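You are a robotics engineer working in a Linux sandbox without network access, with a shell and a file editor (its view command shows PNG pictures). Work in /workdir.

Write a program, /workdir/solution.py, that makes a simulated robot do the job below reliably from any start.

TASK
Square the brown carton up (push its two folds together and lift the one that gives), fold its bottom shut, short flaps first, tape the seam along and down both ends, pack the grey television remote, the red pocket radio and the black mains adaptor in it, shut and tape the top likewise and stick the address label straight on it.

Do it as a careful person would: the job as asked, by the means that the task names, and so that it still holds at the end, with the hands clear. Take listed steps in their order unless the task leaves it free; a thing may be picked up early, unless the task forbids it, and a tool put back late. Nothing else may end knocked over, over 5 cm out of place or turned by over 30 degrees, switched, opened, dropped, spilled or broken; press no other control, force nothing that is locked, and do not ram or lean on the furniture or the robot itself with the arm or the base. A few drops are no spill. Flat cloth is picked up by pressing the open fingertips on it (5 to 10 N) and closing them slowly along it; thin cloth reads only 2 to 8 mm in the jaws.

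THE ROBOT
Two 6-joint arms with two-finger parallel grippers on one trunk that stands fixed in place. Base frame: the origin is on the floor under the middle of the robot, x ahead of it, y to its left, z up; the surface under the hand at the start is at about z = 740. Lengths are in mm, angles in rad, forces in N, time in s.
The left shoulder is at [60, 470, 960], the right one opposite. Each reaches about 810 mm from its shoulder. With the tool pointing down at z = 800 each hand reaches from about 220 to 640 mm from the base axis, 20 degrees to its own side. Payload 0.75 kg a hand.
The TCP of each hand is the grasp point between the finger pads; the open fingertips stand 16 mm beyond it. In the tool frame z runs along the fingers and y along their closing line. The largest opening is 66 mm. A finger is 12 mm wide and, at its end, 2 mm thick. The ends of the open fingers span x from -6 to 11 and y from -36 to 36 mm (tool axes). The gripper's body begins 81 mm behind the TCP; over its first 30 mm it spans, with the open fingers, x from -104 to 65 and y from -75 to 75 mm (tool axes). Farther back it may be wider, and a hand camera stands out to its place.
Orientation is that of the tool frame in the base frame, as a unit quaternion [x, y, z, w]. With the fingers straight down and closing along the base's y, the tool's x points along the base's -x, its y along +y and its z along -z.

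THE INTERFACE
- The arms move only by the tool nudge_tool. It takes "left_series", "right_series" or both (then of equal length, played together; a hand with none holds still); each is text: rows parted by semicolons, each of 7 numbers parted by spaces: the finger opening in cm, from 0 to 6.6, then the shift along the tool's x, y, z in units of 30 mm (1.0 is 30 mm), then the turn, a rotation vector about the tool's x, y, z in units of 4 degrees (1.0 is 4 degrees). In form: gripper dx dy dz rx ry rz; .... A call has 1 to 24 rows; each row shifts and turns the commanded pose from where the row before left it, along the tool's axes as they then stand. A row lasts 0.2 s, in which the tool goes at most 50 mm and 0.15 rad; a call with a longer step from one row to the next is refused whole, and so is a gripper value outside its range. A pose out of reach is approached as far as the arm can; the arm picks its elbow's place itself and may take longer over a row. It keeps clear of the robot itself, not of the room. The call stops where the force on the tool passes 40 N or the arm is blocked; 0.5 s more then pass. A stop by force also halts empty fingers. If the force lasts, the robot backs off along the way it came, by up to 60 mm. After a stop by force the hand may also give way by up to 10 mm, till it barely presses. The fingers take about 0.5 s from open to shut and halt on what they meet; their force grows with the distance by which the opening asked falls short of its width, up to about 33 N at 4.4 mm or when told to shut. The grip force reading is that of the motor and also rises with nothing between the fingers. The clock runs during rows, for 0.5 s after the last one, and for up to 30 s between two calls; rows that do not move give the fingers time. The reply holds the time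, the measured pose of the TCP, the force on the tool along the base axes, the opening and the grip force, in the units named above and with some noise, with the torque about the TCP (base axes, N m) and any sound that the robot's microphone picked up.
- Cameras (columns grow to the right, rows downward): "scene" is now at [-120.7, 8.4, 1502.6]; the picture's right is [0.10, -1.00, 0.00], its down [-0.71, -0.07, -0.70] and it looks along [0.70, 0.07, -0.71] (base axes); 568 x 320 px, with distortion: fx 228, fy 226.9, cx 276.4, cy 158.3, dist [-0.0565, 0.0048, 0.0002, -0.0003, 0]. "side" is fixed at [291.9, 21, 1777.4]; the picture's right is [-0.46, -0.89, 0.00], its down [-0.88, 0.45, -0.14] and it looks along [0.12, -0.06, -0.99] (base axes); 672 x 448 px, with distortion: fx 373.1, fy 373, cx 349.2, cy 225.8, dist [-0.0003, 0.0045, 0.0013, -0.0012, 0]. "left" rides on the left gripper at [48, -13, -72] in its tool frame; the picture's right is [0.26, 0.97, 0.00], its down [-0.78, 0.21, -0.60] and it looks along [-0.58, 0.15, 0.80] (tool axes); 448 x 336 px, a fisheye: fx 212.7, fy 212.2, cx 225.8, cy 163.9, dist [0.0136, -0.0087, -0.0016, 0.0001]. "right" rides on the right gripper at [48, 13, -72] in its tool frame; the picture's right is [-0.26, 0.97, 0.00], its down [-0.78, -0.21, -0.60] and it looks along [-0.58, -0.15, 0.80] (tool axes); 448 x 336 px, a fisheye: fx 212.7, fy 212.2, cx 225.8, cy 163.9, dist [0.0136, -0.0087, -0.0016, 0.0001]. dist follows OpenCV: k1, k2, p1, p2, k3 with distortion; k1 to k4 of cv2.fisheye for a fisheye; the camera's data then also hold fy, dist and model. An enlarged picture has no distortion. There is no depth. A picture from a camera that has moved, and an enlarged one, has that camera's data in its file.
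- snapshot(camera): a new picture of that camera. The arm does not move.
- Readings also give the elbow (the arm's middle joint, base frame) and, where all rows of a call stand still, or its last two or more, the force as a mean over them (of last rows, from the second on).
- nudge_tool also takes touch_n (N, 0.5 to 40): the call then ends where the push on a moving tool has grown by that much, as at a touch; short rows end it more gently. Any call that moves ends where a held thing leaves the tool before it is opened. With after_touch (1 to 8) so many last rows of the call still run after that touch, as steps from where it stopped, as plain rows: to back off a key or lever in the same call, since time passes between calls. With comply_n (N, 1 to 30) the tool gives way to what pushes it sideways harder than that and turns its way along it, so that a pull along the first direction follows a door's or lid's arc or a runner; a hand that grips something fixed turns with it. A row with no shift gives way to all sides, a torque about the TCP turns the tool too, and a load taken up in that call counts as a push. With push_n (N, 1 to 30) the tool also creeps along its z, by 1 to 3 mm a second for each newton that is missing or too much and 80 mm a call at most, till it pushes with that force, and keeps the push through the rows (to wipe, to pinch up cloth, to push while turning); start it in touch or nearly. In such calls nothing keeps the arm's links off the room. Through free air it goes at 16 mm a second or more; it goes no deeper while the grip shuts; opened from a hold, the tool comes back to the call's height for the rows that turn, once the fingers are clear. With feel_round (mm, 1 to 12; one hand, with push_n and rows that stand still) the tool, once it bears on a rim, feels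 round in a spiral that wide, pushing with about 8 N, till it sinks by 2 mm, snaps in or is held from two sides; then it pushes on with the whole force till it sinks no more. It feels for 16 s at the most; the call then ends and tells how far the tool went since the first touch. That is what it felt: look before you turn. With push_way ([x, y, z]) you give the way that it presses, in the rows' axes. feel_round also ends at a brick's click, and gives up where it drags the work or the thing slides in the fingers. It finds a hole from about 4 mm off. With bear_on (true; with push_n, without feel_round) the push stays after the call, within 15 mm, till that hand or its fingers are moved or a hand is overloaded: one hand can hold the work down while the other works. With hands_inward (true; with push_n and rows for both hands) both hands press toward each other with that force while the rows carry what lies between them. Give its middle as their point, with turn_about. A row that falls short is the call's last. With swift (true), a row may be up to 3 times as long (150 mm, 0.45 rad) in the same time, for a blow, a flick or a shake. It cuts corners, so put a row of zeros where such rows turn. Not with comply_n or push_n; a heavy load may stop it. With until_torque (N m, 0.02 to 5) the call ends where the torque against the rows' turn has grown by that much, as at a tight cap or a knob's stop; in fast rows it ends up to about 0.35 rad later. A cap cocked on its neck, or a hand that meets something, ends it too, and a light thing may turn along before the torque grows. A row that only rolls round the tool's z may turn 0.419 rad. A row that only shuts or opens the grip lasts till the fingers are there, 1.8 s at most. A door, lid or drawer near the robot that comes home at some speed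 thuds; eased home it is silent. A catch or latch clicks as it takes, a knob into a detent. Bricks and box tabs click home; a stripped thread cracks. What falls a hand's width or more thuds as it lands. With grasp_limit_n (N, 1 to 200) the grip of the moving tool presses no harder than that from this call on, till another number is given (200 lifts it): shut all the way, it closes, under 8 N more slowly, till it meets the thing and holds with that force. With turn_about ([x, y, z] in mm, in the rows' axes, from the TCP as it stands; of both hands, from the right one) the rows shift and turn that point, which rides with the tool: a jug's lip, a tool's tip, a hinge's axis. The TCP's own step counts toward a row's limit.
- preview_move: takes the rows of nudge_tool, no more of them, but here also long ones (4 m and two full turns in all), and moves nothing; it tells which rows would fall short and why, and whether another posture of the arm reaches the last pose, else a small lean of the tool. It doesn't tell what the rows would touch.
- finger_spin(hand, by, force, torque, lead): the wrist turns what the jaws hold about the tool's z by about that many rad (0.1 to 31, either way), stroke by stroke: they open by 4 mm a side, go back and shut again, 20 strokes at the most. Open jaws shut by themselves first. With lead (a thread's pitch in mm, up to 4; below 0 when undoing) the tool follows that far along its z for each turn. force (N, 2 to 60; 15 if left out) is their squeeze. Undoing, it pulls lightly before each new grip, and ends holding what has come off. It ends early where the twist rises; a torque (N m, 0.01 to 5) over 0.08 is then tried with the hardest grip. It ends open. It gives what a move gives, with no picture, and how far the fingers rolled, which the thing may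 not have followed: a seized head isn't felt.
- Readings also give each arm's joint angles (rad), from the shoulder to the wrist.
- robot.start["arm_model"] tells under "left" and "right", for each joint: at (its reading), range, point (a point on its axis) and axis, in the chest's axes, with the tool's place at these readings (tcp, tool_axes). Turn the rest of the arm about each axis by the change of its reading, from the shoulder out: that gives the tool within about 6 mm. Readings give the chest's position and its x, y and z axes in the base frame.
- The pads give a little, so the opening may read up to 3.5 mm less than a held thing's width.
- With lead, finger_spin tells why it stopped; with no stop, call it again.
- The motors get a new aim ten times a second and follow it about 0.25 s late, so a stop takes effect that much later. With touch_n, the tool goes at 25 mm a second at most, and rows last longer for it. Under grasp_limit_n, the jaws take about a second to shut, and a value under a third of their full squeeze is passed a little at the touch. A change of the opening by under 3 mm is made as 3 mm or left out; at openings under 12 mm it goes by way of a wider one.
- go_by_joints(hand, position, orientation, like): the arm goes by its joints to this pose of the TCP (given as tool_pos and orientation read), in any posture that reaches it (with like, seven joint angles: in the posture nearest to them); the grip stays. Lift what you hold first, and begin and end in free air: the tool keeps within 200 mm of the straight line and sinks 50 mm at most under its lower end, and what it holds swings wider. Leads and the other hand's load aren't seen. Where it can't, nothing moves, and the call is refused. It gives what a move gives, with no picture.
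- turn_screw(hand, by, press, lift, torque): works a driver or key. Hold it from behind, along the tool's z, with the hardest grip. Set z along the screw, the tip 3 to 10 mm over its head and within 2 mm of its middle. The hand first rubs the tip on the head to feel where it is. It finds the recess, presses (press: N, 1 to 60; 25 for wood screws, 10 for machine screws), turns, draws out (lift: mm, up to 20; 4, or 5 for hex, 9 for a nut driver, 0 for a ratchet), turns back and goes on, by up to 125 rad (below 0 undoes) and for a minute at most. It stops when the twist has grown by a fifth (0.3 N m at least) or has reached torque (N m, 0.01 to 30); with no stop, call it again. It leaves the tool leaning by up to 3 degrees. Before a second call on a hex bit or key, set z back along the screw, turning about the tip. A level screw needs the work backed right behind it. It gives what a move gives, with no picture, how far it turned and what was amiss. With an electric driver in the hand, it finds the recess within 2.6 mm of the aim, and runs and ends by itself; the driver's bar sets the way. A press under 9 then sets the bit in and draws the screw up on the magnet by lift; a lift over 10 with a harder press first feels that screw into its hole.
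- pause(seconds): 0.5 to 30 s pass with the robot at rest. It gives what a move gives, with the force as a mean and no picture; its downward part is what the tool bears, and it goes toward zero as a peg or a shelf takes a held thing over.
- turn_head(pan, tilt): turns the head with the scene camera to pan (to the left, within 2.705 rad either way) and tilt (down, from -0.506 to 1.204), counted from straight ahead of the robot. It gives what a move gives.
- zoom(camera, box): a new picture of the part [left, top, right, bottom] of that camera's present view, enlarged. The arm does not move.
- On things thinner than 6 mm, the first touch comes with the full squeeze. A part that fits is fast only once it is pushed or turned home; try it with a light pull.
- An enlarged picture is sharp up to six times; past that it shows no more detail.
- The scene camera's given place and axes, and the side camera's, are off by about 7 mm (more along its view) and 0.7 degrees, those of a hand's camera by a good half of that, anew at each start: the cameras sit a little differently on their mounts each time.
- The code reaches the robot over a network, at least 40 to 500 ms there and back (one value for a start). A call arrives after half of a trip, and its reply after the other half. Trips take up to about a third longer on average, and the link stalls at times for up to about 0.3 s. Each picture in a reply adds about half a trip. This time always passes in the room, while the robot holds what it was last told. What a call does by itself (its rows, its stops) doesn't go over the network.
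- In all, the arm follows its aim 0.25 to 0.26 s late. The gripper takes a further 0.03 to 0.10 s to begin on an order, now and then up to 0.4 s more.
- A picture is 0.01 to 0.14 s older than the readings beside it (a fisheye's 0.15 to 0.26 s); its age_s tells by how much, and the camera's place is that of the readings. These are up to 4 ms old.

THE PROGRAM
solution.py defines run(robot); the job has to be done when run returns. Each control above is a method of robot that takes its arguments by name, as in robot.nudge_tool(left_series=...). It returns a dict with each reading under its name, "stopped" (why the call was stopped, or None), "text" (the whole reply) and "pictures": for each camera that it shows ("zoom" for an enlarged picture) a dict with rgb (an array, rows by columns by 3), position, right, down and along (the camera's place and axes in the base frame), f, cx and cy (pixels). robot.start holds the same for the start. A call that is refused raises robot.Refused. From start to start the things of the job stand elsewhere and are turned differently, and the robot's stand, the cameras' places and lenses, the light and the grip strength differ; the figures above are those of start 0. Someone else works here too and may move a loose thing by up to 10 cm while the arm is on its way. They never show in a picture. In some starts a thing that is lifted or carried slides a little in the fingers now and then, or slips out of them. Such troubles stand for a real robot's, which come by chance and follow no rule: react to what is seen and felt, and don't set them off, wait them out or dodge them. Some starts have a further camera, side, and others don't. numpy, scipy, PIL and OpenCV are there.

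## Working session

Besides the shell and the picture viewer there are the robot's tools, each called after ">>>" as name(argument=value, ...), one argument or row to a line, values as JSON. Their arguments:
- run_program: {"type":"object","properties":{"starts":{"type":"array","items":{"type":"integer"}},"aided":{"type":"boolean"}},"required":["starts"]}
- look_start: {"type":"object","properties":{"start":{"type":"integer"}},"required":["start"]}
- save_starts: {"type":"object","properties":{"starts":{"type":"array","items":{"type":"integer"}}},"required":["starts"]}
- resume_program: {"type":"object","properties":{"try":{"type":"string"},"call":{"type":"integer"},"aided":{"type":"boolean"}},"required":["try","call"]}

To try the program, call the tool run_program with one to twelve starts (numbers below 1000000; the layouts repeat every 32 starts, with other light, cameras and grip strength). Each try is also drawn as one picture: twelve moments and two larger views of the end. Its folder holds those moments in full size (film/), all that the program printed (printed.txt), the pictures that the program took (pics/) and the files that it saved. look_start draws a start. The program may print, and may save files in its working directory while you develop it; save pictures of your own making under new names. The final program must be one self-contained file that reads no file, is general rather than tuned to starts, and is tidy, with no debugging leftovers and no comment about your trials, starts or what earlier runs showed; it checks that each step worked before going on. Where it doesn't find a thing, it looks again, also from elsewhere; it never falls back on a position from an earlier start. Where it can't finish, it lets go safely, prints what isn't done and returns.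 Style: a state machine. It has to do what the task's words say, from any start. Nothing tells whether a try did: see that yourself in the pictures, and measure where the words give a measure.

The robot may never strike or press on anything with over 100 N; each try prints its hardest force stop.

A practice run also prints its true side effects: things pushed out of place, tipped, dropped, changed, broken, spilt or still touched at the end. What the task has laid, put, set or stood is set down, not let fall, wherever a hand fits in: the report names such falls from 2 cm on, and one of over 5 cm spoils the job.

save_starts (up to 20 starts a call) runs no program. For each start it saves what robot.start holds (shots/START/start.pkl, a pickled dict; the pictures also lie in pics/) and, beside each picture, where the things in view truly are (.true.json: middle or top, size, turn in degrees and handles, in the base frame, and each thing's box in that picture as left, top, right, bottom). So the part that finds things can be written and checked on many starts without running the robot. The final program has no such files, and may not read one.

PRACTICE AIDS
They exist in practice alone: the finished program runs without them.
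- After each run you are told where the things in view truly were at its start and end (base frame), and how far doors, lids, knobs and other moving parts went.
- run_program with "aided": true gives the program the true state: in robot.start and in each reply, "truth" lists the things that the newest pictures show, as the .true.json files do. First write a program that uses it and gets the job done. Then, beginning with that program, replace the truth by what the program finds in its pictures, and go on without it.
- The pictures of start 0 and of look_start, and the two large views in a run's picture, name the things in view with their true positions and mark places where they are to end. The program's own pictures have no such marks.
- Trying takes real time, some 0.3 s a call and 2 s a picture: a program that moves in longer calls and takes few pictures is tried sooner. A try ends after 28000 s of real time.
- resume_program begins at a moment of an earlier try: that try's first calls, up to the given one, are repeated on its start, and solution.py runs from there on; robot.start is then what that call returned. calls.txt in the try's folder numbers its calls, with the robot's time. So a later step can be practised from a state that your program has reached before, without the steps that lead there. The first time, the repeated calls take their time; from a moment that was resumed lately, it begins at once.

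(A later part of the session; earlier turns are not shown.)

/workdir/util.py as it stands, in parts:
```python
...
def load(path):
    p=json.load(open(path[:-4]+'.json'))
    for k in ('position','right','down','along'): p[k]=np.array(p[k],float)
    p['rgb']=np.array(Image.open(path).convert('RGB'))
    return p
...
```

View /workdir/m.png

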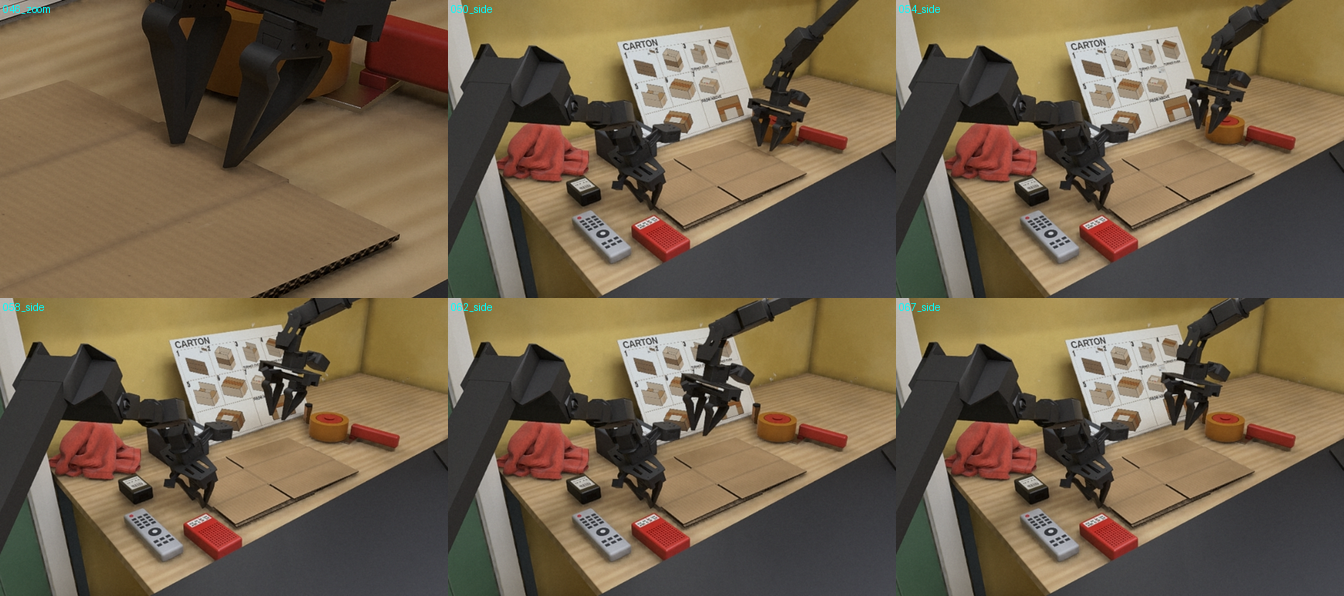

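View /workdir/m2.png

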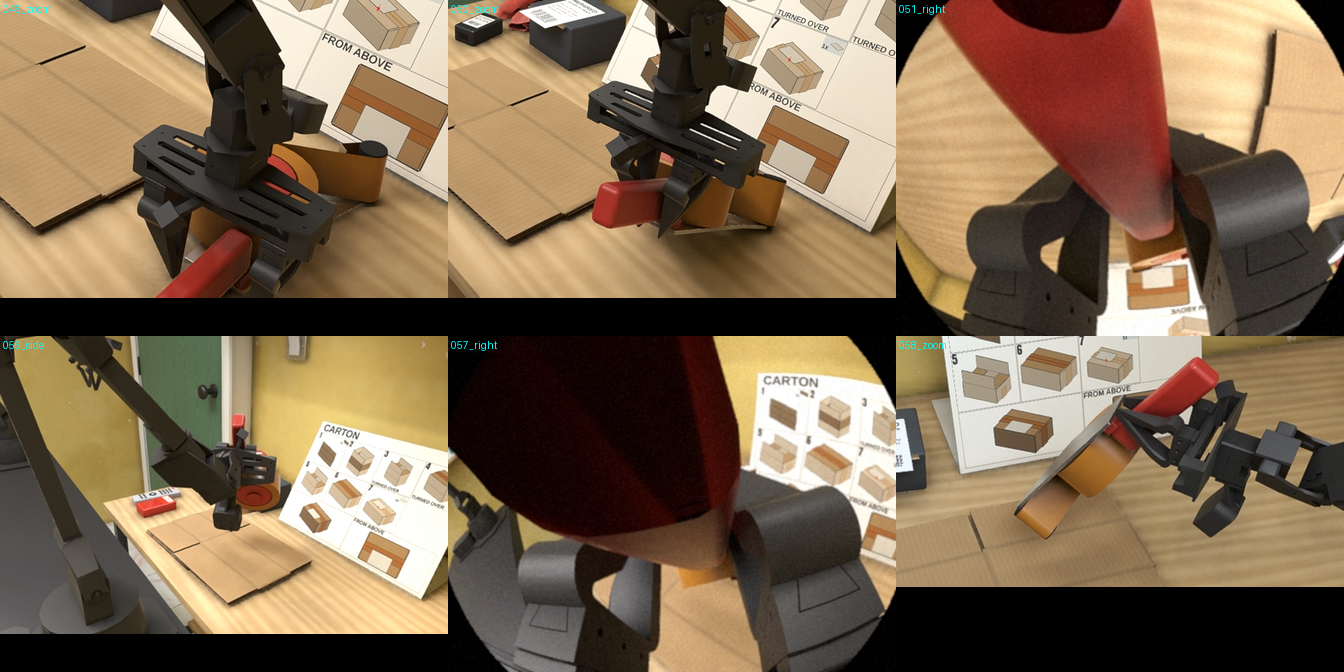

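```bash
cd /workdir; ls; cat lib.py; cat util.py
```

```text
__pycache__
ba.py
ba2.py
ba3.py
cal
design.py
exp1.py
kp.py
last.sh
lib.py
m.png
m2.png
mont.py
pics
runs
shots
solution.py
start0
summary.txt
truecam.py
util.py
import numpy as np
from scipy.spatial.transform import Rotation as Rot
from util import *
D=np.pi/180
X,Y,Z=np.eye(3)
def unit(v): v=np.asarray(v,float); return v/np.linalg.norm(v)
def rot(axis,deg): return Rot.from_rotvec(unit(axis)*deg*D).as_matrix()
def frame(z,y):
    z=unit(z); y=np.asarray(y,float); y=unit(y-z*(y@z)); return np.stack([np.cross(y,z),y,z],1)
R0=np.array([[0,0,1.],[0,1,0],[-1,0,0]])
UP,FORE,TOOL,BEND=305.9,300.,200.,0.1974
LIM=np.array([[-3.05,3.05],[-1.81,1.22],[0.035,3.10],[-3.05,3.05],[-1.83,2.19],[-3.05,3.05]])
SH={'left':np.array([60.,470,960]),'right':np.array([60.,-470,960])}
SG={'left':np.array([-1,1,1,-1,1,-1.]),'right':np.ones(6)}
def rx(a): c,s=np.cos(a),np.sin(a); return np.array([[1,0,0],[0,c,-s],[0,s,c]])
def ry(a): c,s=np.cos(a),np.sin(a); return np.array([[c,0,s],[0,1,0],[-s,0,c]])
def rz(a): c,s=np.cos(a),np.sin(a); return np.array([[c,-s,0],[s,c,0],[0,0,1]])
def links(h,q):
    q=q*SG[h]; A=rz(q[0]); e=SH[h]+A@ry(q[1]+BEND)@Z*UP
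    B=A@ry(q[1]+q[2]-np.pi/2); w=e+B@X*FORE
    R=B@rx(q[3])@ry(q[4])@rx(q[5])@R0
    return e,w,w+R[:,2]*TOOL,R
def fk(h,q): return links(h,q)[2:]
def ik_all(h,p,R):
    w=p-R[:,2]*TOOL-SH[h]; r=np.hypot(w[0],w[1]); d=np.linalg.norm(w)
    if d>UP+FORE-1 or d<40: return []
    q0=np.arctan2(w[1],w[0])
    a=np.arctan2(r,w[2])-np.arccos((UP**2+d*d-FORE**2)/(2*UP*d))
    q1=a-BEND; q2=np.pi-np.arccos((UP**2+FORE**2-d*d)/(2*UP*FORE))+BEND
    M=(rz(q0)@ry(q1+q2-np.pi/2)).T@R@R0.T
    out=[]
    for s in (1,-1):
        q4=s*np.arccos(np.clip(M[0,0],-1,1))
        q3=np.arctan2(s*M[1,0],-s*M[2,0]); q5=np.arctan2(s*M[0,1],s*M[0,2])
        q=np.array([q0,q1,q2,q3,q4,q5])*SG[h]
        if np.all(q>LIM[:,0]) and np.all(q<LIM[:,1]): out.append(q)
    return out
def ik(h,p,R,seed=None):
    s=ik_all(h,np.asarray(p,float),R)
    if not s: return None
    if seed is None: return min(s,key=lambda q:abs(q[3]))
    return min(s,key=lambda q:np.abs(q-seed).sum())
def f1(v): return '['+' '.join('%.1f'%x for x in v)+']'
def f2(v): return '['+' '.join('%.2f'%x for x in v)+']'
def f0(v): return '['+' '.join('%.0f'%x for x in v)+']'
def watchdog(limit):
    import threading, os, time
    def kill():
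        time.sleep(limit); print('WATCHDOG',flush=True); os._exit(3)
    threading.Thread(target=kill,daemon=True).start()

CAL={'left':[[0.75,0.69,0.86,0.07,1.81,-0.43],[0.82,0.71,0.84,-0.33,1.86,-0.97],[0.12,-0.15,2.07,0.88,1.42,-0.94],[0.16,-0.06,2.2,0.81,0.98,-1.67],[0.48,-0.3,2.12,-0.25,0.37,-2.18],[1.39,-0.41,2.36,-1.02,1.37,-0.13],[1.2,0.07,1.9,-0.4,1.04,0.42]],
 'right':[[1.29,0.09,2.05,-0.71,1.47,0.67],[0.82,0.65,1.23,-0.66,1.76,-0.77],[-0.07,0.18,1.79,0.27,1.25,-1.79],[-0.36,-0.63,2.7,0.74,0.8,-1.98],[0.89,-1.07,2.67,-0.88,1.11,-1.15],[-0.28,-0.41,2.06,0.37,1.68,-0.62],[0.71,-0.39,2.55,0.93,0.39,-0.2]]}
PARK={'left':np.array([0.25,-0.3,1.85,0,1.55,0.25]),'right':np.array([-0.25,-0.3,1.85,0,1.55,-0.25])}
def axes_of(p): return np.stack([p['right'],p['down'],p['along']],1)
def placed(p,P,A): return dict(p,position=P,right=A[:,0],down=A[:,1],along=A[:,2])
def match_views(views):
    sift=cv2.SIFT_create(1200,contrastThreshold=0.02); F=[]
    for h,q,p in views:
        g=cv2.cvtColor(p['rgb'],cv2.COLOR_RGB2GRAY)
        k,des=sift.detectAndCompute(g,None)
        uv=np.array([a.pt for a in k])-0.25
        F.append((uv,np.sqrt(des/des.sum(1,keepdims=True)),rays(p,uv)))
    M=[]
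    for i,(ua,da,ra) in enumerate(F):
        for j,(ub,db,rb) in enumerate(F[:i]):
            pa,pb=views[i][2],views[j][2]; t=pb['position']-pa['position']
            if np.linalg.norm(t)<20: continue
            S=da@db.T; o=np.argpartition(-S,1,1)[:,:2]; r=np.arange(len(S))
            d=np.sqrt(2-2*S[r[:,None],o].clip(max=1)); v=o[:,0]
            ok=(d[:,0]<.75*d[:,1])&(S.argmax(0)[v]==r)
            if views[i][0]==views[j][0]: ok&=np.linalg.norm(ua-ub[v],axis=1)>4
            a,b=ra[ok],rb[v[ok]]; c=(a*b).sum(1); den=1-c*c+1e-9
            sa=(a@t-c*(b@t))/den; sb=(c*(a@t)-b@t)/den
            gap=np.linalg.norm(sa[:,None]*a-sb[:,None]*b-t,axis=1); near=np.minimum(sa,sb)
            ok=(near>120)&(np.maximum(sa,sb)<1500)&(gap<15+.14*near)
            M.append(np.c_[np.full(ok.sum(),i),np.full(ok.sum(),j),a[ok]@axes_of(pa),b[ok]@axes_of(pb)])
    return np.vstack(M)
SIG=np.r_[[1.2*D,.5*D,.7*D,3*D,3*D,3*D],[4]*3,[.5*D]*3]; SIG=np.r_[SIG,SIG,[7]*3,[.7*D]*3]
def corrected(x,h,q,p):
    if h=='scene': return p['position']+x[24:27],Rot.from_rotvec(x[27:]).as_matrix()@axes_of(p)
    y=x[:12] if h=='left' else x[12:24]
    p0,R0=fk(h,q); p1,R1=fk(h,q+y[:6])
    return p1+R1@(R0.T@(p['position']-p0)+y[6:9]),R1@Rot.from_rotvec(y[9:]).as_matrix()@R0.T@axes_of(p)
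def fit_errors(views,M):
    from scipy.optimize import least_squares
    i,j=M[:,0].astype(int),M[:,1].astype(int)
    def miss(x):
        P,A=map(np.array,zip(*[corrected(x*SIG,*v) for v in views]))
        a=np.einsum('nij,nj->ni',A[i],M[:,2:5]); b=np.einsum('nij,nj->ni',A[j],M[:,5:8]); t=P[j]-P[i]
        return (np.cross(a,b)*t).sum(1)/np.sqrt((np.cross(t,a)**2).sum(1)+(np.cross(t,b)**2).sum(1))*212
    x=np.zeros(30)
    for sc in (10,4,1.5,.6):
        for rep in range(3):
            r=miss(x); w=1/(1+(r/sc)**2)/sc**2*.25
            J=np.stack([(miss(x+e*1e-3)-r)/1e-3 for e in np.eye(30)],1)
            H=J.T@(J*w[:,None])+np.eye(30)
            x=x-np.linalg.solve(H,J.T@(w*r)+x)
    r=miss(x)
    return x*SIG,abs(r)<1,np.sqrt(np.diag(np.linalg.inv(H)))*SIG
class Bot:
    def __init__(s,robot,limit=900):
        import os,re
        watchdog(limit); s.robot=robot; s.r=robot.start; s.out=open('log.txt','w'); s.n=0
        s.start=int(re.search(r'start(\d+)',os.getcwd()).group(1))
        if 'left_tool_pos' not in s.r: s.r=robot.pause(seconds=0.5)
        f='/workdir/cal/%d.npy'%s.start
        s.x=np.load(f) if os.path.exists(f) else np.zeros(30); s.have=os.path.exists(f)
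        s.qc={h:s.qread(h) for h in SH}
        s.grip={h:(66. if s.r[h+'_width']>64 else 0. if s.r[h+'_grip_force']>5 else s.r[h+'_width']) for h in SH}
        s.truth={}; s.take(s.r); s.cams={}
    def off(s,h): return s.x[:6] if h=='left' else s.x[12:18]
    def log(s,*a): print(*a,file=s.out,flush=True)
    def take(s,r):
        if 'left_tool_pos' in r: s.r=r
        for t in r.get('truth') or []: s.truth[t['name'].replace('brown carton ','')]=dict(t,t=s.r['time_s'])
        return r
    def call(s,name,**k):
        s.n+=1; return s.take(getattr(s.robot,name)(**k))
    def qread(s,h): return np.delete(np.array(s.r[h+'_joint angles'],float),2)
    def q(s,h): return s.qread(h)+s.off(h)
    def pose(s,h): return fk(h,s.q(h))
    def cq(s,h): return s.qc[h]+s.off(h)
    def cmd(s,h): return fk(h,s.cq(h))
    def anchor(s,h): s.qc[h]=s.qread(h)
    def force(s,h): return np.array(s.r.get(h+'_mean force',s.r[h+'_ft_force']),float)
    def rep(s,tag='',hands=SH):
        t='#%d %s'%(s.n,tag)
        for h in hands:
            p,R=s.pose(h); c,C=s.cmd(h)
            t+=' | %s p%s e%s r%s F%s w%.1f/%.0f'%(h[0].upper(),f0(p),f0(p-c),f0(Rot.from_matrix(R@C.T).as_rotvec()/D),f0(s.force(h)),s.r[h+'_width'],s.r[h+'_grip_force'])
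        if s.r['stopped']: t+=' STOP '+str(s.r['stopped'])[:110]
        s.log(t)
    def extra(s):
        e=[l for l in s.r['text'].split('\n') if not l.startswith(('left','right','chest','head','time_s','stopped'))]
        if e: s.log('     #%d '%s.n+' / '.join(e)[:300])
    def carton(s,tag=''):
        T=s.truth; t='   '+tag
        if 'brown carton' in T and T['brown carton']['t']==s.r['time_s']: c=T['brown carton']; t+=' C%s yaw %s tilt %s'%(f0(c['centre']),c['yaw'],c['tilt'])
        if 'inside' in T: t+=' in%s'%f0(T['inside']['top'])
        for n in sorted(T):
            if 'now' in T[n] and T[n]['t']==s.r['time_s']: t+=' %s=%.0f'%(''.join(w[0] for w in n.split()),T[n]['now'])
        s.log(t)
    def play(s,paths,grips=None,**opt):
        """paths: hand -> list of true joint vectors, one per row."""
        n=max(len(v) for v in paths.values()); steps=[]
        Q={h:[s.qc[h]]+[P[min(i,len(P)-1)]-s.off(h) for i in range(n)] for h,P in paths.items()}
        for i in range(n):
            k=1
            for h in Q:
                (p,R),(p1,R1)=fk(h,Q[h][i]),fk(h,Q[h][i+1])
                k=max(k,int(np.ceil(max(np.linalg.norm(p1-p)/45,Rot.from_matrix(R.T@R1).magnitude()/.135,abs(Q[h][i+1]-Q[h][i]).max()/.2))))
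            for m in range(1,k+1): steps.append((i,{h:Q[h][i]+(Q[h][i+1]-Q[h][i])*m/k for h in Q}))
        for a in range(0,len(steps),24):
            args={}; end={}
            for h in paths:
                p,R=fk(h,s.qc[h]); rows=[]
                for i,q in steps[a:a+24]:
                    p1,R1=fk(h,q[h])
                    if grips and h in grips: s.grip[h]=grips[h] if np.isscalar(grips[h]) else grips[h][min(i,len(grips[h])-1)]
                    d=R.T@(p1-p)/30; w=Rot.from_matrix(R.T@R1).as_rotvec()/D/4
                    rows.append('%.2f '%(s.grip[h]/10)+' '.join('%.5f'%v for v in (*d,*w))); p,R=p1,R1; end[h]=q[h]
                args[h+'_series']=';'.join(rows)
            r=s.call('nudge_tool',**args,**opt); s.extra()
            s.qc.update(end)
            if r['stopped']:
                for h in paths: s.anchor(h)
                break
        return r
    def line(s,h,goals,v=150,w=35,q=None):
        q=s.cq(h) if q is None else q; p,R=fk(h,q); out=[]
        for p1,R1 in goals:
            p1=p if p1 is None else np.asarray(p1,float); R1=R if R1 is None else R1
            rv=Rot.from_matrix(R.T@R1).as_rotvec()
            n=max(1,int(np.ceil(max(np.linalg.norm(p1-p)/(v*.2),np.linalg.norm(rv)/(w*D*.2))-1e-6)))
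            for k in range(1,n+1):
                q1=ik(h,p+(p1-p)*k/n,R@Rot.from_rotvec(rv*k/n).as_matrix(),q)
                if q1 is None or abs(q1-q).max()>1.2: raise RuntimeError('no path %s to %s at %d/%d %s %s'%(h,f0(p1),k,n,f2(q),q1))
                q=q1; out.append(q)
            p,R=p1,R1
        return out
    def go(s,h,p=None,R=None,g=None,v=150,w=35,**opt):
        return s.play({h:s.line(h,[(p,R)],v,w)},None if g is None else {h:g},**opt)
    def by(s,h,d,**k): return s.go(h,s.cmd(h)[0]+np.asarray(d,float),**k)
    def both(s,left=None,right=None,g=None,v=150,w=35,**opt):
        return s.play({h:s.line(h,gl,v,w) for h,gl in (('left',left),('right',right)) if gl},g,**opt)
    def jpath(s,h,q1,q0=None):
        q0=s.cq(h) if q0 is None else q0; n=max(2,int(np.ceil(abs(q1-q0).max()/.09)))
        return [q0+(q1-q0)*k/n for k in range(1,n+1)]
    def solve(s,h,p,R,seed=None):
        q=ik(h,p,R,seed)
        if q is None: raise RuntimeError('unreachable %s %s'%(h,f0(p)))
        return q
    def jgo(s,h,p,R,g=None,seed=None): return s.play({h:s.jpath(h,s.solve(h,p,R,seed))},None if g is None else {h:g})
    def park(s,hands=SH,g=None): return s.play({h:s.jpath(h,PARK[h]) for h in hands},None if g is None else {h:g for h in hands})
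    def settle(s,hands,tol=2.5,n=3):
        want={h:s.cq(h) for h in hands}
        for k in range(n):
            bad=[h for h in hands if np.linalg.norm(s.pose(h)[0]-fk(h,want[h])[0])>tol]
            if not bad: break
            for h in bad: s.anchor(h)
            s.play({h:[want[h]]*2 for h in bad})
    def hand(s,h,g,n=3,**opt): return s.play({h:[s.cq(h)]*n},{h:g},**opt)
    def press(s,h,n=4,force=3,way=-Z,**opt):
        R=s.cmd(h)[1]
        r=s.play({h:[s.cq(h)]*n},push_n=force,push_way=[float(v) for v in R.T@way],**opt)
        s.qc[h]=s.solve(h,s.pose(h)[0],R,s.q(h))-s.off(h)
        return r
    def fix(s,cam,p): return p if cam=='side' else placed(p,*corrected(s.x,cam,None if cam=='scene' else s.qread(cam),p))
    def snap(s,cam='scene'):
        s.cams[cam]=s.fix(cam,s.call('snapshot',camera=cam)['pictures'][cam]); return s.cams[cam]
    def zoomat(s,cam,P,size,raw=False):
        if cam not in s.cams: s.snap(cam)
        p=s.cams[cam]; uv=project(p,P)[0]; hw=size/2*p['f']/((np.asarray(P)-p['position'])@p['along'])
        H,W=p['rgb'].shape[:2]; hw=min(hw,W/2); hh=hw*H/W
        u=np.clip(uv[0],hw,W-hw); v=np.clip(uv[1],hh,H-hh)
        z=s.call('zoom',camera=cam,box=[max(0,int(u-hw)),max(0,int(v-hh)),min(W,int(u+hw)),min(H,int(v+hh))])['pictures']['zoom']
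        return z if raw else s.fix(cam,z)
    def head(s): s.call('turn_head',pan=-0.25,tilt=0.85)
    def calibrate(s):
        s.head()
        if s.have: s.park(); s.snap(); return
        s.x[:]=0; views=[]
        for k in range(7):
            s.play({h:(lambda P:P+P[-1:]*2)(s.jpath(h,np.array(CAL[h][k]))) for h in SH})
            for h in SH: views.append((h,s.qread(h),s.snap(h)))
        s.park(); s.snap()
        for P,size in (((640,-260,830),520),((500,20,760),520),((450,-300,760),700)): views.append(('scene',None,s.zoomat('scene',P,size,raw=True)))
        M=match_views(views); s.x,good,sd=fit_errors(views,M)
        import pickle; pickle.dump(views,open('views.pkl','wb'))
        np.save('/workdir/cal/%d.npy'%s.start,s.x); s.snap()
        u=np.r_[[1/D]*6,1,1,1,[1/D]*3]; u=np.r_[u,u,u[6:]]
        s.log('cal',len(M),good.sum(),np.bincount(M[good,:2].astype(int).ravel()))
        for a in (0,12,24): s.log(f1((s.x*u)[a:a+12]),'+-',f1((sd*u)[a:a+12]))
import json, numpy as np, cv2
from PIL import Image, ImageDraw
def load(path):
    p=json.load(open(path[:-4]+'.json'))
    for k in ('position','right','down','along'): p[k]=np.array(p[k],float)
    p['rgb']=np.array(Image.open(path).convert('RGB'))
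    return p
def project(p,X):
    X=np.atleast_2d(np.asarray(X,float))-p['position']
    c=np.stack([X@p['right'],X@p['down'],X@p['along']],-1)
    fy=p.get('fy',p['f']); d=p.get('dist')
    if p.get('model')=='fisheye':
        r=np.hypot(c[:,0],c[:,1])+1e-9; t=np.arctan2(r,c[:,2])
        td=t*(1+d[0]*t**2+d[1]*t**4+d[2]*t**6+d[3]*t**8)
        x,y=c[:,0]/r*td,c[:,1]/r*td
    else:
        x,y=c[:,0]/c[:,2],c[:,1]/c[:,2]
        if d is not None:
            r2=x*x+y*y; k=1+d[0]*r2+d[1]*r2**2+d[4]*r2**3
            x,y=x*k+2*d[2]*x*y+d[3]*(r2+2*x*x), y*k+d[2]*(r2+2*y*y)+2*d[3]*x*y
    return np.stack([p['f']*x+p['cx'],fy*y+p['cy']],-1)
def rays(p,uv):
    uv=np.atleast_2d(np.asarray(uv,float))
    fy=p.get('fy',p['f']); d=p.get('dist')
    x,y=(uv[:,0]-p['cx'])/p['f'],(uv[:,1]-p['cy'])/fy
    if p.get('model')=='fisheye':
        td=np.hypot(x,y)+1e-9; t=td.copy()
        for _ in range(8): t=td/(1+d[0]*t**2+d[1]*t**4+d[2]*t**6+d[3]*t**8)
        c=np.stack([x/td*np.sin(t),y/td*np.sin(t),np.cos(t)],-1)
    else:
        if d is not None:
            x0,y0=x.copy(),y.copy()
            for _ in range(12):
                r2=x*x+y*y; k=1+d[0]*r2+d[1]*r2**2+d[4]*r2**3
                x,y=(x0-2*d[2]*x*y-d[3]*(r2+2*x*x))/k,(y0-d[2]*(r2+2*y*y)-2*d[3]*x*y)/k
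        c=np.stack([x,y,np.ones_like(x)],-1)
    w=c@np.stack([p['right'],p['down'],p['along']])
    return w/np.linalg.norm(w,axis=1,keepdims=True)
def onplane(p,uv,z):
    r=rays(p,uv); return p['position']+r*((z-p['position'][2])/r[:,2])[:,None]
def ortho(p,x0,x1,y0,y1,z,s=1.0,grid=None):
    xs=np.arange(x1,x0,-1/s); ys=np.arange(y1,y0,-1/s)
    Y,X=np.meshgrid(ys,xs)
    uv=project(p,np.stack([X.ravel(),Y.ravel(),np.full(X.size,z)],-1)).reshape(*X.shape,2).astype(np.float32)
    im=cv2.remap(p['rgb'],uv[...,0],uv[...,1],cv2.INTER_CUBIC)
    if grid:
        I=Image.fromarray(im); D=ImageDraw.Draw(I,'RGBA')
        for x in np.arange(np.ceil(x0/grid)*grid,x1,grid):
            D.line([(0,(x1-x)*s),(I.width,(x1-x)*s)],fill=(0,255,255,70)); D.text((0,(x1-x)*s),str(int(x)),fill=(0,255,255))
        for y in np.arange(np.ceil(y0/grid)*grid,y1,grid):
            D.line([((y1-y)*s,0),((y1-y)*s,I.height)],fill=(0,255,255,70)); D.text(((y1-y)*s,0),str(int(y)),fill=(0,255,255))
        im=np.array(I)
    return im
def tri(obs):
    A=np.zeros((3,3)); b=np.zeros(3)
    for p,uv in obs:
        r=rays(p,uv)[0]; M=np.eye(3)-np.outer(r,r); A+=M; b+=M@p['position']
    return np.linalg.solve(A,b)
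```

```bash
cd /workdir; cat exp1.py; cat solution.py; cat last.sh; cat mont.py; head -c 5000 summary.txt; ls runs
```

```text
from lib import *
def tipped(p,R): return p-16*R[:,2]
def square(b):
    c=b.truth['inside']; yaw=c['yaw']+90
    ex=rot(Z,yaw)@X; ey=rot(Z,yaw)@Y
    C=np.array(c['top'],float)+40*ex; C[2]=740
    LF=C+110*ey; RF=C-260*ey
    RL=frame(-Z*np.cos(15*D)-ey*np.sin(15*D),ex)
    RR=frame(-Z*np.cos(12*D)+ey*np.sin(12*D),ex)
    b.play({'left':b.jpath('left',b.solve('left',tipped(LF+14*ey+70*Z,RL),RL)),'right':b.jpath('right',b.solve('right',tipped(RF-15*ey+70*Z,RR),RR))},{'left':36,'right':36}); b.rep('above')
    b.both([(tipped(LF+14*ey+15*Z,RL),RL)],[(tipped(RF-15*ey+15*Z,RR),RR)]); b.rep('near')
    for h in SH:
        b.press(h,8); b.rep('touch',[h]); p,R=b.pose(h); b.log('tip',f1(p+16*R[:,2]))
    b.by('right',36*ey,v=30); b.rep('rin'); b.carton()
    b.zoomat('side',RF,250)
    p0=b.cmd('right')[0]
    for a in (4,8,15,30,45,60,75,90,105,120):
        b.go('right',p0+150*(1-np.cos(a*D))*ey+150*np.sin(a*D)*Z*(1 if a<20 else .9),v=60); b.rep('arc%d'%a); b.carton()
        if a in (15,45,90,120): b.snap('side')
    b.by('right',-50*ey,v=40); b.carton()
    b.by('right',-50*ey,v=40); b.carton()
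    b.call('pause',seconds=3); b.snap('side'); b.carton()
def gunframe(b):
    t=b.truth['red tape gun']; G=rot(Z,t['yaw']); return np.array(t['centre'],float),G
def gun(b):
    b.zoomat('scene',(450,-500,770),500)
    c,G=gunframe(b); u,v,w=G.T
    P=c-52*u-17*v; P[2]=760
    R=frame(-Z,v)
    b.jgo('right',P+90*Z,R); b.by('right',-50*Z); b.settle(['right']); b.by('right',-40*Z,v=60); b.settle(['right']); b.rep('at',['right']); b.zoomat('side',P,350)
    b.hand('right',0,4); b.rep('grip',['right']); b.log(b.truth['red tape gun'])
    b.by('right',100*Z,v=80); b.rep('lift',['right']); b.zoomat('side',P+100*Z,400); b.log(b.truth['red tape gun']); b.snap('right')
    # upright: roller down, tool z along +y
    for k,R1 in enumerate([frame(unit([.7,.7,0]),unit([.7,-.7,0]))]):
        q=b.solve('right',np.array([400,-330,1040.]),R1); b.log(f2(q),f2(b.q('right')))
        b.play({'right':b.jpath('right',q)}); b.rep('up',['right']); b.snap('side'); b.log(b.truth['red tape gun']); b.snap('right'); b.zoomat('scene',(400,-330,950),500)
import sys; sys.path.insert(0,'/workdir')
from exp1 import *
def run(robot):
    b=Bot(robot,500); b.calibrate(); b.snap('side')
    if b.start==29: square(b)
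    else: gun(b)
#!/bin/bash
# usage: last.sh start [cols width [pattern [n]]]
d=$(ls -d /workdir/runs/*_start$1* | sort -V | tail -1); echo $d; [ -z "$Q" ] && cat $d/log.txt; tail -4 $d/printed.txt
fs=$(ls $d/pics/*.png | grep -v '/000_' | grep -E "${4:-.}" | sort -V | tail -${5:-12})
python3 /workdir/mont.py ${2:-3} ${3:-448} $fs
import sys
from PIL import Image, ImageDraw
def mont(fs,out='m.png',cols=2,w=672):
    ims=[Image.open(f).convert('RGB') for f in fs]
    ims=[im.resize((w,int(im.height*w/im.width)),Image.LANCZOS) for im in ims]
    h=max(im.height for im in ims)
    rows=(len(ims)+cols-1)//cols
    W=Image.new('RGB',(w*min(cols,len(ims)),h*rows))
    for k,im in enumerate(ims):
        ImageDraw.Draw(im).text((3,3),fs[k].split('/')[-1][:-4],fill=(0,255,255))
        W.paste(im,((k%cols)*w,(k//cols)*h))
    W.save(out)
if __name__=='__main__':
    a=sys.argv[1:]
    mont(a[2:],'m.png',int(a[0]),int(a[1]))
0 ['scene', 'right', 'left', 'side'] [0.098, 0.792] [0.1, 0.1, 960.1] [317.0, 158.6, 1061.6] [377.5, -179.6, 995.9]
     brown carton [375.0, -80.0, 742.0] [220.0, 91.0, 4.0] -90.0 [740.0, 743.0] 
     grey television remote [340.0, 175.0, 750.0] [44.0, 150.0, 20.0] -90.0 [740.0, 760.0] 
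     brown carton inside [335.0, -80.0, 818.0] [208.0, 138.0] -90.0 None 
     red pocket radio [320.0, 92.0, 754.0] [56.0, 105.0, 28.0] -90.0 [740.0, 768.0] 
     black mains adaptor [495.0, 130.0, 755.0] [46.0, 76.0, 30.0] -90.0 [740.0, 770.0] 
     address label [579.0, -50.0, 815.0] [76.0, 114.0, 0.0] -90.0 [814.0, 816.0] 
     label feeder [605.0, -50.0, 777.0] [120.0, 118.0, 75.0] -90.0 [740.0, 815.0] 
     red tape gun [405.0, -460.0, 769.0] [307.0, 125.0, 58.0] 10.0 [740.0, 798.0] [[316.0, -493.0, 769.0]]
1 ['scene', 'right', 'left', 'side'] [-0.075, 0.714] [-0.1, 0.1, 960.0] [338.3, 105.4, 987.9] [365.3, -203.3, 1050.1]
     brown carton [477.0, -202.0, 742.0] [220.0, 91.0, 4.0] -92.0 [740.0, 743.0] 
     grey television remote [407.0, 142.0, 750.0] [44.0, 150.0, 20.0] 93.0 [740.0, 760.0] 
     brown carton inside [437.0, -201.0, 818.0] [208.0, 138.0] -92.0 None 
     red pocket radio [424.0, 43.0, 754.0] [56.0, 105.0, 28.0] -76.0 [740.0, 768.0] 
     black mains adaptor [537.0, 67.0, 755.0] [46.0, 76.0, 30.0] -88.0 [740.0, 770.0] 
     address label [653.0, -79.0, 815.0] [76.0, 114.0, 0.0] -97.0 [814.0, 816.0] 
     white spinner cap [595.0, -264.0, 1378.0] [24.0, 24.0, 21.0] -90.0 [1368.0, 1389.0] 
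2 ['scene', 'right', 'left', 'side'] [-0.394, 0.986] [-0.1, -0.0, 960.0] [323.3, 144.2, 1065.9] [311.8, -168.0, 1047.2]
     brown carton [422.0, -144.0, 742.0] [220.0, 91.0, 4.0] -103.0 [740.0, 743.0] 
     grey television remote [343.0, 180.0, 750.0] [44.0, 150.0, 20.0] -81.0 [740.0, 760.0] 
     brown carton inside [383.0, -135.0, 818.0] [208.0, 138.0] -103.0 None 
     red pocket radio [372.0, 88.0, 754.0] [56.0, 105.0, 28.0] 79.0 [740.0, 768.0] 
     black mains adaptor [520.0, 129.0, 755.0] [46.0, 76.0, 30.0] -57.0 [740.0, 770.0] 
     address label [604.0, -33.0, 815.0] [76.0, 114.0, 0.0] -86.0 [814.0, 816.0] 
     label feeder [630.0, -31.0, 777.0] [120.0, 118.0, 75.0] -86.0 [740.0, 815.0] 
3 ['scene', 'right', 'left', 'side'] [0.271, 0.812] [0.1, -0.2, 959.9] [278.0, 82.9, 1052.2] [374.8, -186.2, 1022.2]
     brown carton [473.0, -105.0, 742.0] [220.0, 91.0, 4.0] -103.0 [740.0, 743.0] 
     grey television remote [417.0, 143.0, 750.0] [44.0, 150.0, 20.0] -85.0 [740.0, 760.0] 
     brown carton inside [435.0, -96.0, 818.0] [208.0, 138.0] -103.0 None 
     red pocket radio [316.0, 44.0, 754.0] [56.0, 105.0, 28.0] -55.0 [740.0, 768.0] 
     black mains adaptor [553.0, 102.0, 755.0] [46.0, 76.0, 30.0] -99.0 [740.0, 770.0] 
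     address label [649.0, -82.0, 815.0] [76.0, 114.0, 0.0] -97.0 [814.0, 816.0] 
     label feeder [675.0, -85.0, 777.0] [120.0, 118.0, 75.0] -97.0 [740.0, 815.0] 
4 ['scene', 'right', 'left', 'side'] [-0.408, 0.731] [-0.2, 0.2, 960.0] [344.9, 79.2, 1015.0] [364.6, -205.0, 1019.1]
     grey television remote [452.0, 122.0, 750.0] [44.0, 150.0, 20.0] -91.0 [740.0, 760.0] 
     brown carton inside [445.0, -155.0, 818.0] [208.0, 138.0] -83.0 None 
     red pocket radio [473.0, 46.0, 754.0] [56.0, 105.0, 28.0] -102.0 [740.0, 768.0] 
     black mains adaptor [596.0, 50.0, 755.0] [46.0, 76.0, 30.0] -72.0 [740.0, 770.0] 
     address label [661.0, -90.0, 815.0] [76.0, 114.0, 0.0] -89.0 [814.0, 816.0] 
     red tape gun [494.0, -485.0, 769.0] [307.0, 125.0, 58.0] 8.0 [740.0, 798.0] [[404.0, -515.0, 769.0]]
5 ['scene', 'right', 'left', 'side'] [-0.021, 0.792] [0.0, -0.0, 960.1] [284.9, 54.2, 1054.3] [411.7, -290.9, 982.3]
     brown carton [451.0, -193.0, 742.0] [220.0, 91.0, 4.0] -102.0 [740.0, 743.0] 
     grey television remote [375.0, 76.0, 750.0] [44.0, 150.0, 20.0] -89.0 [740.0, 760.0] 
     brown carton inside [412.0, -184.0, 818.0] [208.0, 138.0] -102.0 None 
     red pocket radio [346.0, -6.0, 754.0] [56.0, 105.0, 28.0] 73.0 [740.0, 768.0] 
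     black mains adaptor [569.0, 22.0, 755.0] [46.0, 76.0, 30.0] -122.0 [740.0, 770.0] 
     address label [627.0, -134.0, 815.0] [76.0, 114.0, 0.0] -89.0 [814.0, 816.0] 
     red tape gun [448.0, -531.0, 769.0] [307.0, 125.0, 58.0] 3.0 [740.0, 798.0] [[355.0, -553.0, 769.0]]
6 ['scene', 'right', 'left', 'side'] [-0.365, 0.796] [0.0, 0.0, 959.9] [344.8, 80.0, 1025.2] [353.8, -223.0, 1015.2]
     grey television remote [426.0, 89.0, 750.0] [44.0, 150.0, 20.0] 80.0 [740.0, 760.0] 
     brown carton inside [483.0, -220.0, 818.0] [208.0, 138.0] -89.0 None 
     red pocket radio [387.0, -11.0, 754.0] [56.0, 105.0, 28.0] -62.0 [740.0, 768.0] 
     black mains adaptor [614.0, 48.0, 755.0] [46.0, 76.0, 30.0] -89.0 [740.0, 770.0] 
     address label [680.0, -143.0, 815.0] [76.0, 114.0, 0.0] -76.0 [814.0, 816.0] 
     label feeder [705.0, -137.0, 777.0] [120.0, 118.0, 75.0] -76.0 [740.0, 815.0] 
7 ['scene', 'right', 'left', 'side'] [-0.199, 0.738] [0.0, -0.0, 959.9] [003_start1
004_start0
005_start13
006_start13
007_start0
007_start1
007_start13
008_start1
008_start13
009_start22
009_start29
```

View /workdir/start0/pics/000_scene.png

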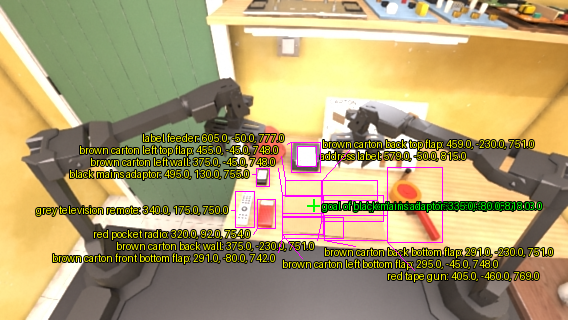

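```bash
cd /workdir; python3 -c "
import json
for t in json.load(open('shots/0/pics/000_scene.true.json')) if isinstance(json.load(open('shots/0/pics/000_scene.true.json')),list) else [json.load(open('shots/0/pics/000_scene.true.json'))]: print(t)
" 2>&1 | cut -c1-420 | head -40; cat runs/009_start29/log.txt | cut -c1-260; ls runs/009_start29 runs/009_start29/pics; nproc; free -g
```

```text
{'time_s': 0.0, 'things': [{'name': 'brown carton', 'centre': [375.0, -80.0, 742.0], 'size': [220.0, 91.0, 4.0], 'yaw': -90.0, 'tilt': 0, 'foot_top_z': [740.0, 743.0]}, {'name': 'grey television remote', 'centre': [340.0, 175.0, 750.0], 'size': [44.0, 150.0, 20.0], 'yaw': -90.0, 'tilt': 0, 'foot_top_z': [740.0, 760.0], 'box': [235, 191, 254, 227]}, {'name': 'brown carton inside', 'top': [335.0, -80.0, 818.0], 'size':
cal 1789 1465 [192 170 117 225 287 109 204 151 187 237 312 194 266  72 126  36  45]
[-0.1 -0.1 -0.3 -0.2 1.4 0.4 -2.2 4.6 1.1 -0.0 -0.2 -0.1] +- [0.1 0.1 0.1 0.0 0.1 0.5 1.0 0.8 1.3 0.1 0.1 0.5]
[1.2 0.1 -0.1 -3.2 -0.8 1.3 -0.1 -3.5 2.0 0.4 -0.1 0.1] +- [0.2 0.1 0.1 0.0 0.1 0.5 1.1 1.1 1.5 0.1 0.1 0.5]
[-4.6 2.9 1.0 -0.0 -0.2 0.8] +- [4.3 5.6 5.4 0.3 0.3 0.3]
#33 above | L p[428 0 831] e[3 2 5] r[-0 -0 0] F[-9 12 3] w36.1/0 | R p[428 -407 831] e[3 2 6] r[1 -1 1] F[2 -1 6] w36.1/0
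#34 near | L p[429 -4 782] e[4 -2 12] r[-1 -1 0] F[3 -1 5] w36.1/0 | R p[428 -406 778] e[3 3 7] r[1 -1 0] F[4 -0 6] w36.1/0
#35 touch | L p[428 -3 759] e[-0 0 -0] r[-0 -0 0] F[-3 5 6] w36.3/1
tip [428.1 -7.0 743.3]
#36 touch | R p[427 -405 765] e[-0 0 -0] r[1 -0 0] F[1 -1 6] w36.1/0
tip [426.9 -401.9 749.7]
#37 rin | L p[428 -3 759] e[-0 0 -0] r[-0 -0 0] F[-8 9 12] w36.5/2 | R p[425 -372 764] e[-2 -2 -1] r[1 -0 0] F[-12 -4 5] w36.1/0
    C[428 -121 745] yaw -91.0 tilt 2 in[389 -123 822] bbf=0 btf=0 bw=178 fbf=0 ftf=0 lbf=0 ltf=0 lw=2 rbf=0
#39 arc4 | L p[428 -3 758] e[0 -0 -0] r[-0 -0 0] F[-5 9 10] w36.3/1 | R p[422 -371 764] e[-5 -2 -11] r[1 1 -0] F[-2 -1 -6] w36.3/0
    C[427 -121 745] yaw -92.0 tilt 2 in[388 -123 822] bbf=0 btf=0 bw=178 fbf=0 ftf=0 lbf=0 ltf=0 lw=2 rbf=0
#40 arc8 | L p[428 -3 758] e[0 -0 -0] r[-0 -0 0] F[-6 9 10] w36.3/1 | R p[419 -370 772] e[-7 -2 -14] r[1 1 -0] F[3 1 -10] w36.1/0
    C[427 -122 744] yaw -92.0 tilt 1 in[388 -122 821] bbf=0 btf=0 bw=178 fbf=0 ftf=0 lbf=0 ltf=0 lw=2 rbf=0
#41 arc15 | L p[428 -3 759] e[-0 -0 -0] r[-1 -0 0] F[-6 10 11] w36.5/1 | R p[419 -367 787] e[-7 -2 -17] r[0 2 -0] F[-2 -1 -9] w36.1/0
    C[427 -122 744] yaw -92.0 tilt 1 in[388 -122 821] bbf=0 btf=0 bw=178 fbf=0 ftf=0 lbf=0 ltf=0 lw=2 rbf=0
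#43 arc30 | L p[428 -3 759] e[-0 -0 -0] r[-1 -0 0] F[-6 8 10] w36.5/2 | R p[419 -351 817] e[-7 -2 -16] r[0 2 0] F[-2 0 -10] w36.1/0
    C[427 -122 744] yaw -92.0 tilt 1 in[388 -122 821] bbf=0 btf=0 bw=178 fbf=-0 ftf=-0 lbf=0 ltf=0 lw=2 rbf=0
#44 arc45 | L p[428 -3 759] e[-0 -0 -0] r[-1 -0 0] F[-6 8 11] w36.5/2 | R p[422 -328 845] e[-5 -3 -16] r[0 2 0] F[0 -1 -10] w36.1/0
    C[427 -122 744] yaw -92.0 tilt 1 in[388 -122 821] bbf=0 btf=0 bw=178 fbf=-0 ftf=-0 lbf=0 ltf=0 lw=2 rbf=0
#46 arc60 | L p[428 -3 759] e[-0 -0 -0] r[-1 -0 0] F[-5 8 11] w36.5/2 | R p[422 -298 866] e[-5 -3 -16] r[0 1 -0] F[-0 -1 -9] w36.1/0
    C[427 -122 744] yaw -92.0 tilt 1 in[388 -122 821] bbf=0 btf=0 bw=178 fbf=-0 ftf=-0 lbf=0 ltf=0 lw=2 rbf=0
#47 arc75 | L p[428 -3 759] e[-0 -0 -0] r[-1 -0 0] F[-5 8 12] w36.5/2 | R p[422 -263 886] e[-5 -4 -9] r[0 1 0] F[-4 -3 -6] w36.1/0
    C[427 -122 744] yaw -92.0 tilt 1 in[388 -122 821] bbf=0 btf=0 bw=178 fbf=-0 ftf=-0 lbf=0 ltf=0 lw=2 rbf=0
#48 arc90 | L p[428 -3 758] e[-0 -0 -0] r[-0 -0 0] F[-5 7 11] w36.5/2 | R p[424 -224 900] e[-3 -5 -0] r[1 -0 0] F[-12 -8 -2] w36.1/0
    C[427 -122 744] yaw -92.0 tilt 1 in[388 -122 821] bbf=0 btf=0 bw=178 fbf=-0 ftf=-0 lbf=0 ltf=0 lw=2 rbf=0
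#50 arc105 | L p[428 -3 758] e[-0 -0 -0] r[-0 -0 0] F[-5 8 11] w36.5/2 | R p[424 -185 895] e[-3 -5 -1] r[1 -0 0] F[-13 -8 -2] w36.1/0
    C[427 -122 744] yaw -92.0 tilt 1 in[388 -122 821] bbf=0 btf=0 bw=178 fbf=-0 ftf=-0 lbf=0 ltf=0 lw=2 rbf=0
#51 arc120 | L p[428 -3 759] e[0 -1 0] r[-1 -0 0] F[-4 8 11] w36.5/2 | R p[425 -148 882] e[-2 -4 0] r[1 0 0] F[-13 -10 -0] w36.1/0
    C[427 -122 744] yaw -92.0 tilt 1 in[388 -122 821] bbf=0 btf=0 bw=178 fbf=-0 ftf=-0 lbf=0 ltf=0 lw=2 rbf=0
    C[427 -122 744] yaw -92.0 tilt 1 in[388 -122 821] bbf=0 btf=0 bw=178 fbf=-0 ftf=-0 lbf=0 ltf=0 lw=2 rbf=0
    C[427 -122 744] yaw -92.0 tilt 1 in[388 -122 821] bbf=0 btf=0 bw=178 fbf=-0 ftf=-0 lbf=0 ltf=0 lw=2 rbf=0
    C[427 -122 744] yaw -92.0 tilt 1 in[388 -122 821] bbf=0 btf=0 bw=178 fbf=-0 ftf=-0 lbf=0 ltf=0 lw=2 rbf=0
runs/009_start29:
calls.txt
film
film.png
log.txt
pics
printed.txt
solution.py
views.pkl

runs/009_start29/pics:
000_left.json
000_left.png
000_right.json
000_right.png
000_scene.json
000_scene.png
000_side.json
000_side.png
005_left.json
005_left.png
006_right.json
006_right.png
009_left.json
009_left.png
010_right.json
010_right.png
012_left.json
012_left.png
013_right.json
013_right.png
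016_left.json
016_left.png
017_right.json
017_right.png
021_left.json
021_left.png
022_right.json
022_right.png
026_left.json
026_left.png
027_right.json
027_right.png
030_left.json
030_left.png
031_right.json
031_right.png
033_scene.json
033_scene.png
034_zoom.json
034_zoom.png
035_zoom.json
035_zoom.png
036_zoom.json
036_zoom.png
037_scene.json
037_scene.png
038_side.json
038_side.png
046_zoom.json
046_zoom.png
050_side.json
050_side.png
054_side.json
054_side.png
058_side.json
058_side.png
062_side.json
062_side.png
067_side.json
067_side.png
2
               total        used        free      shared  buff/cache   available
Mem:               3           0           3           0           0           3
Swap:              0           0           0
```

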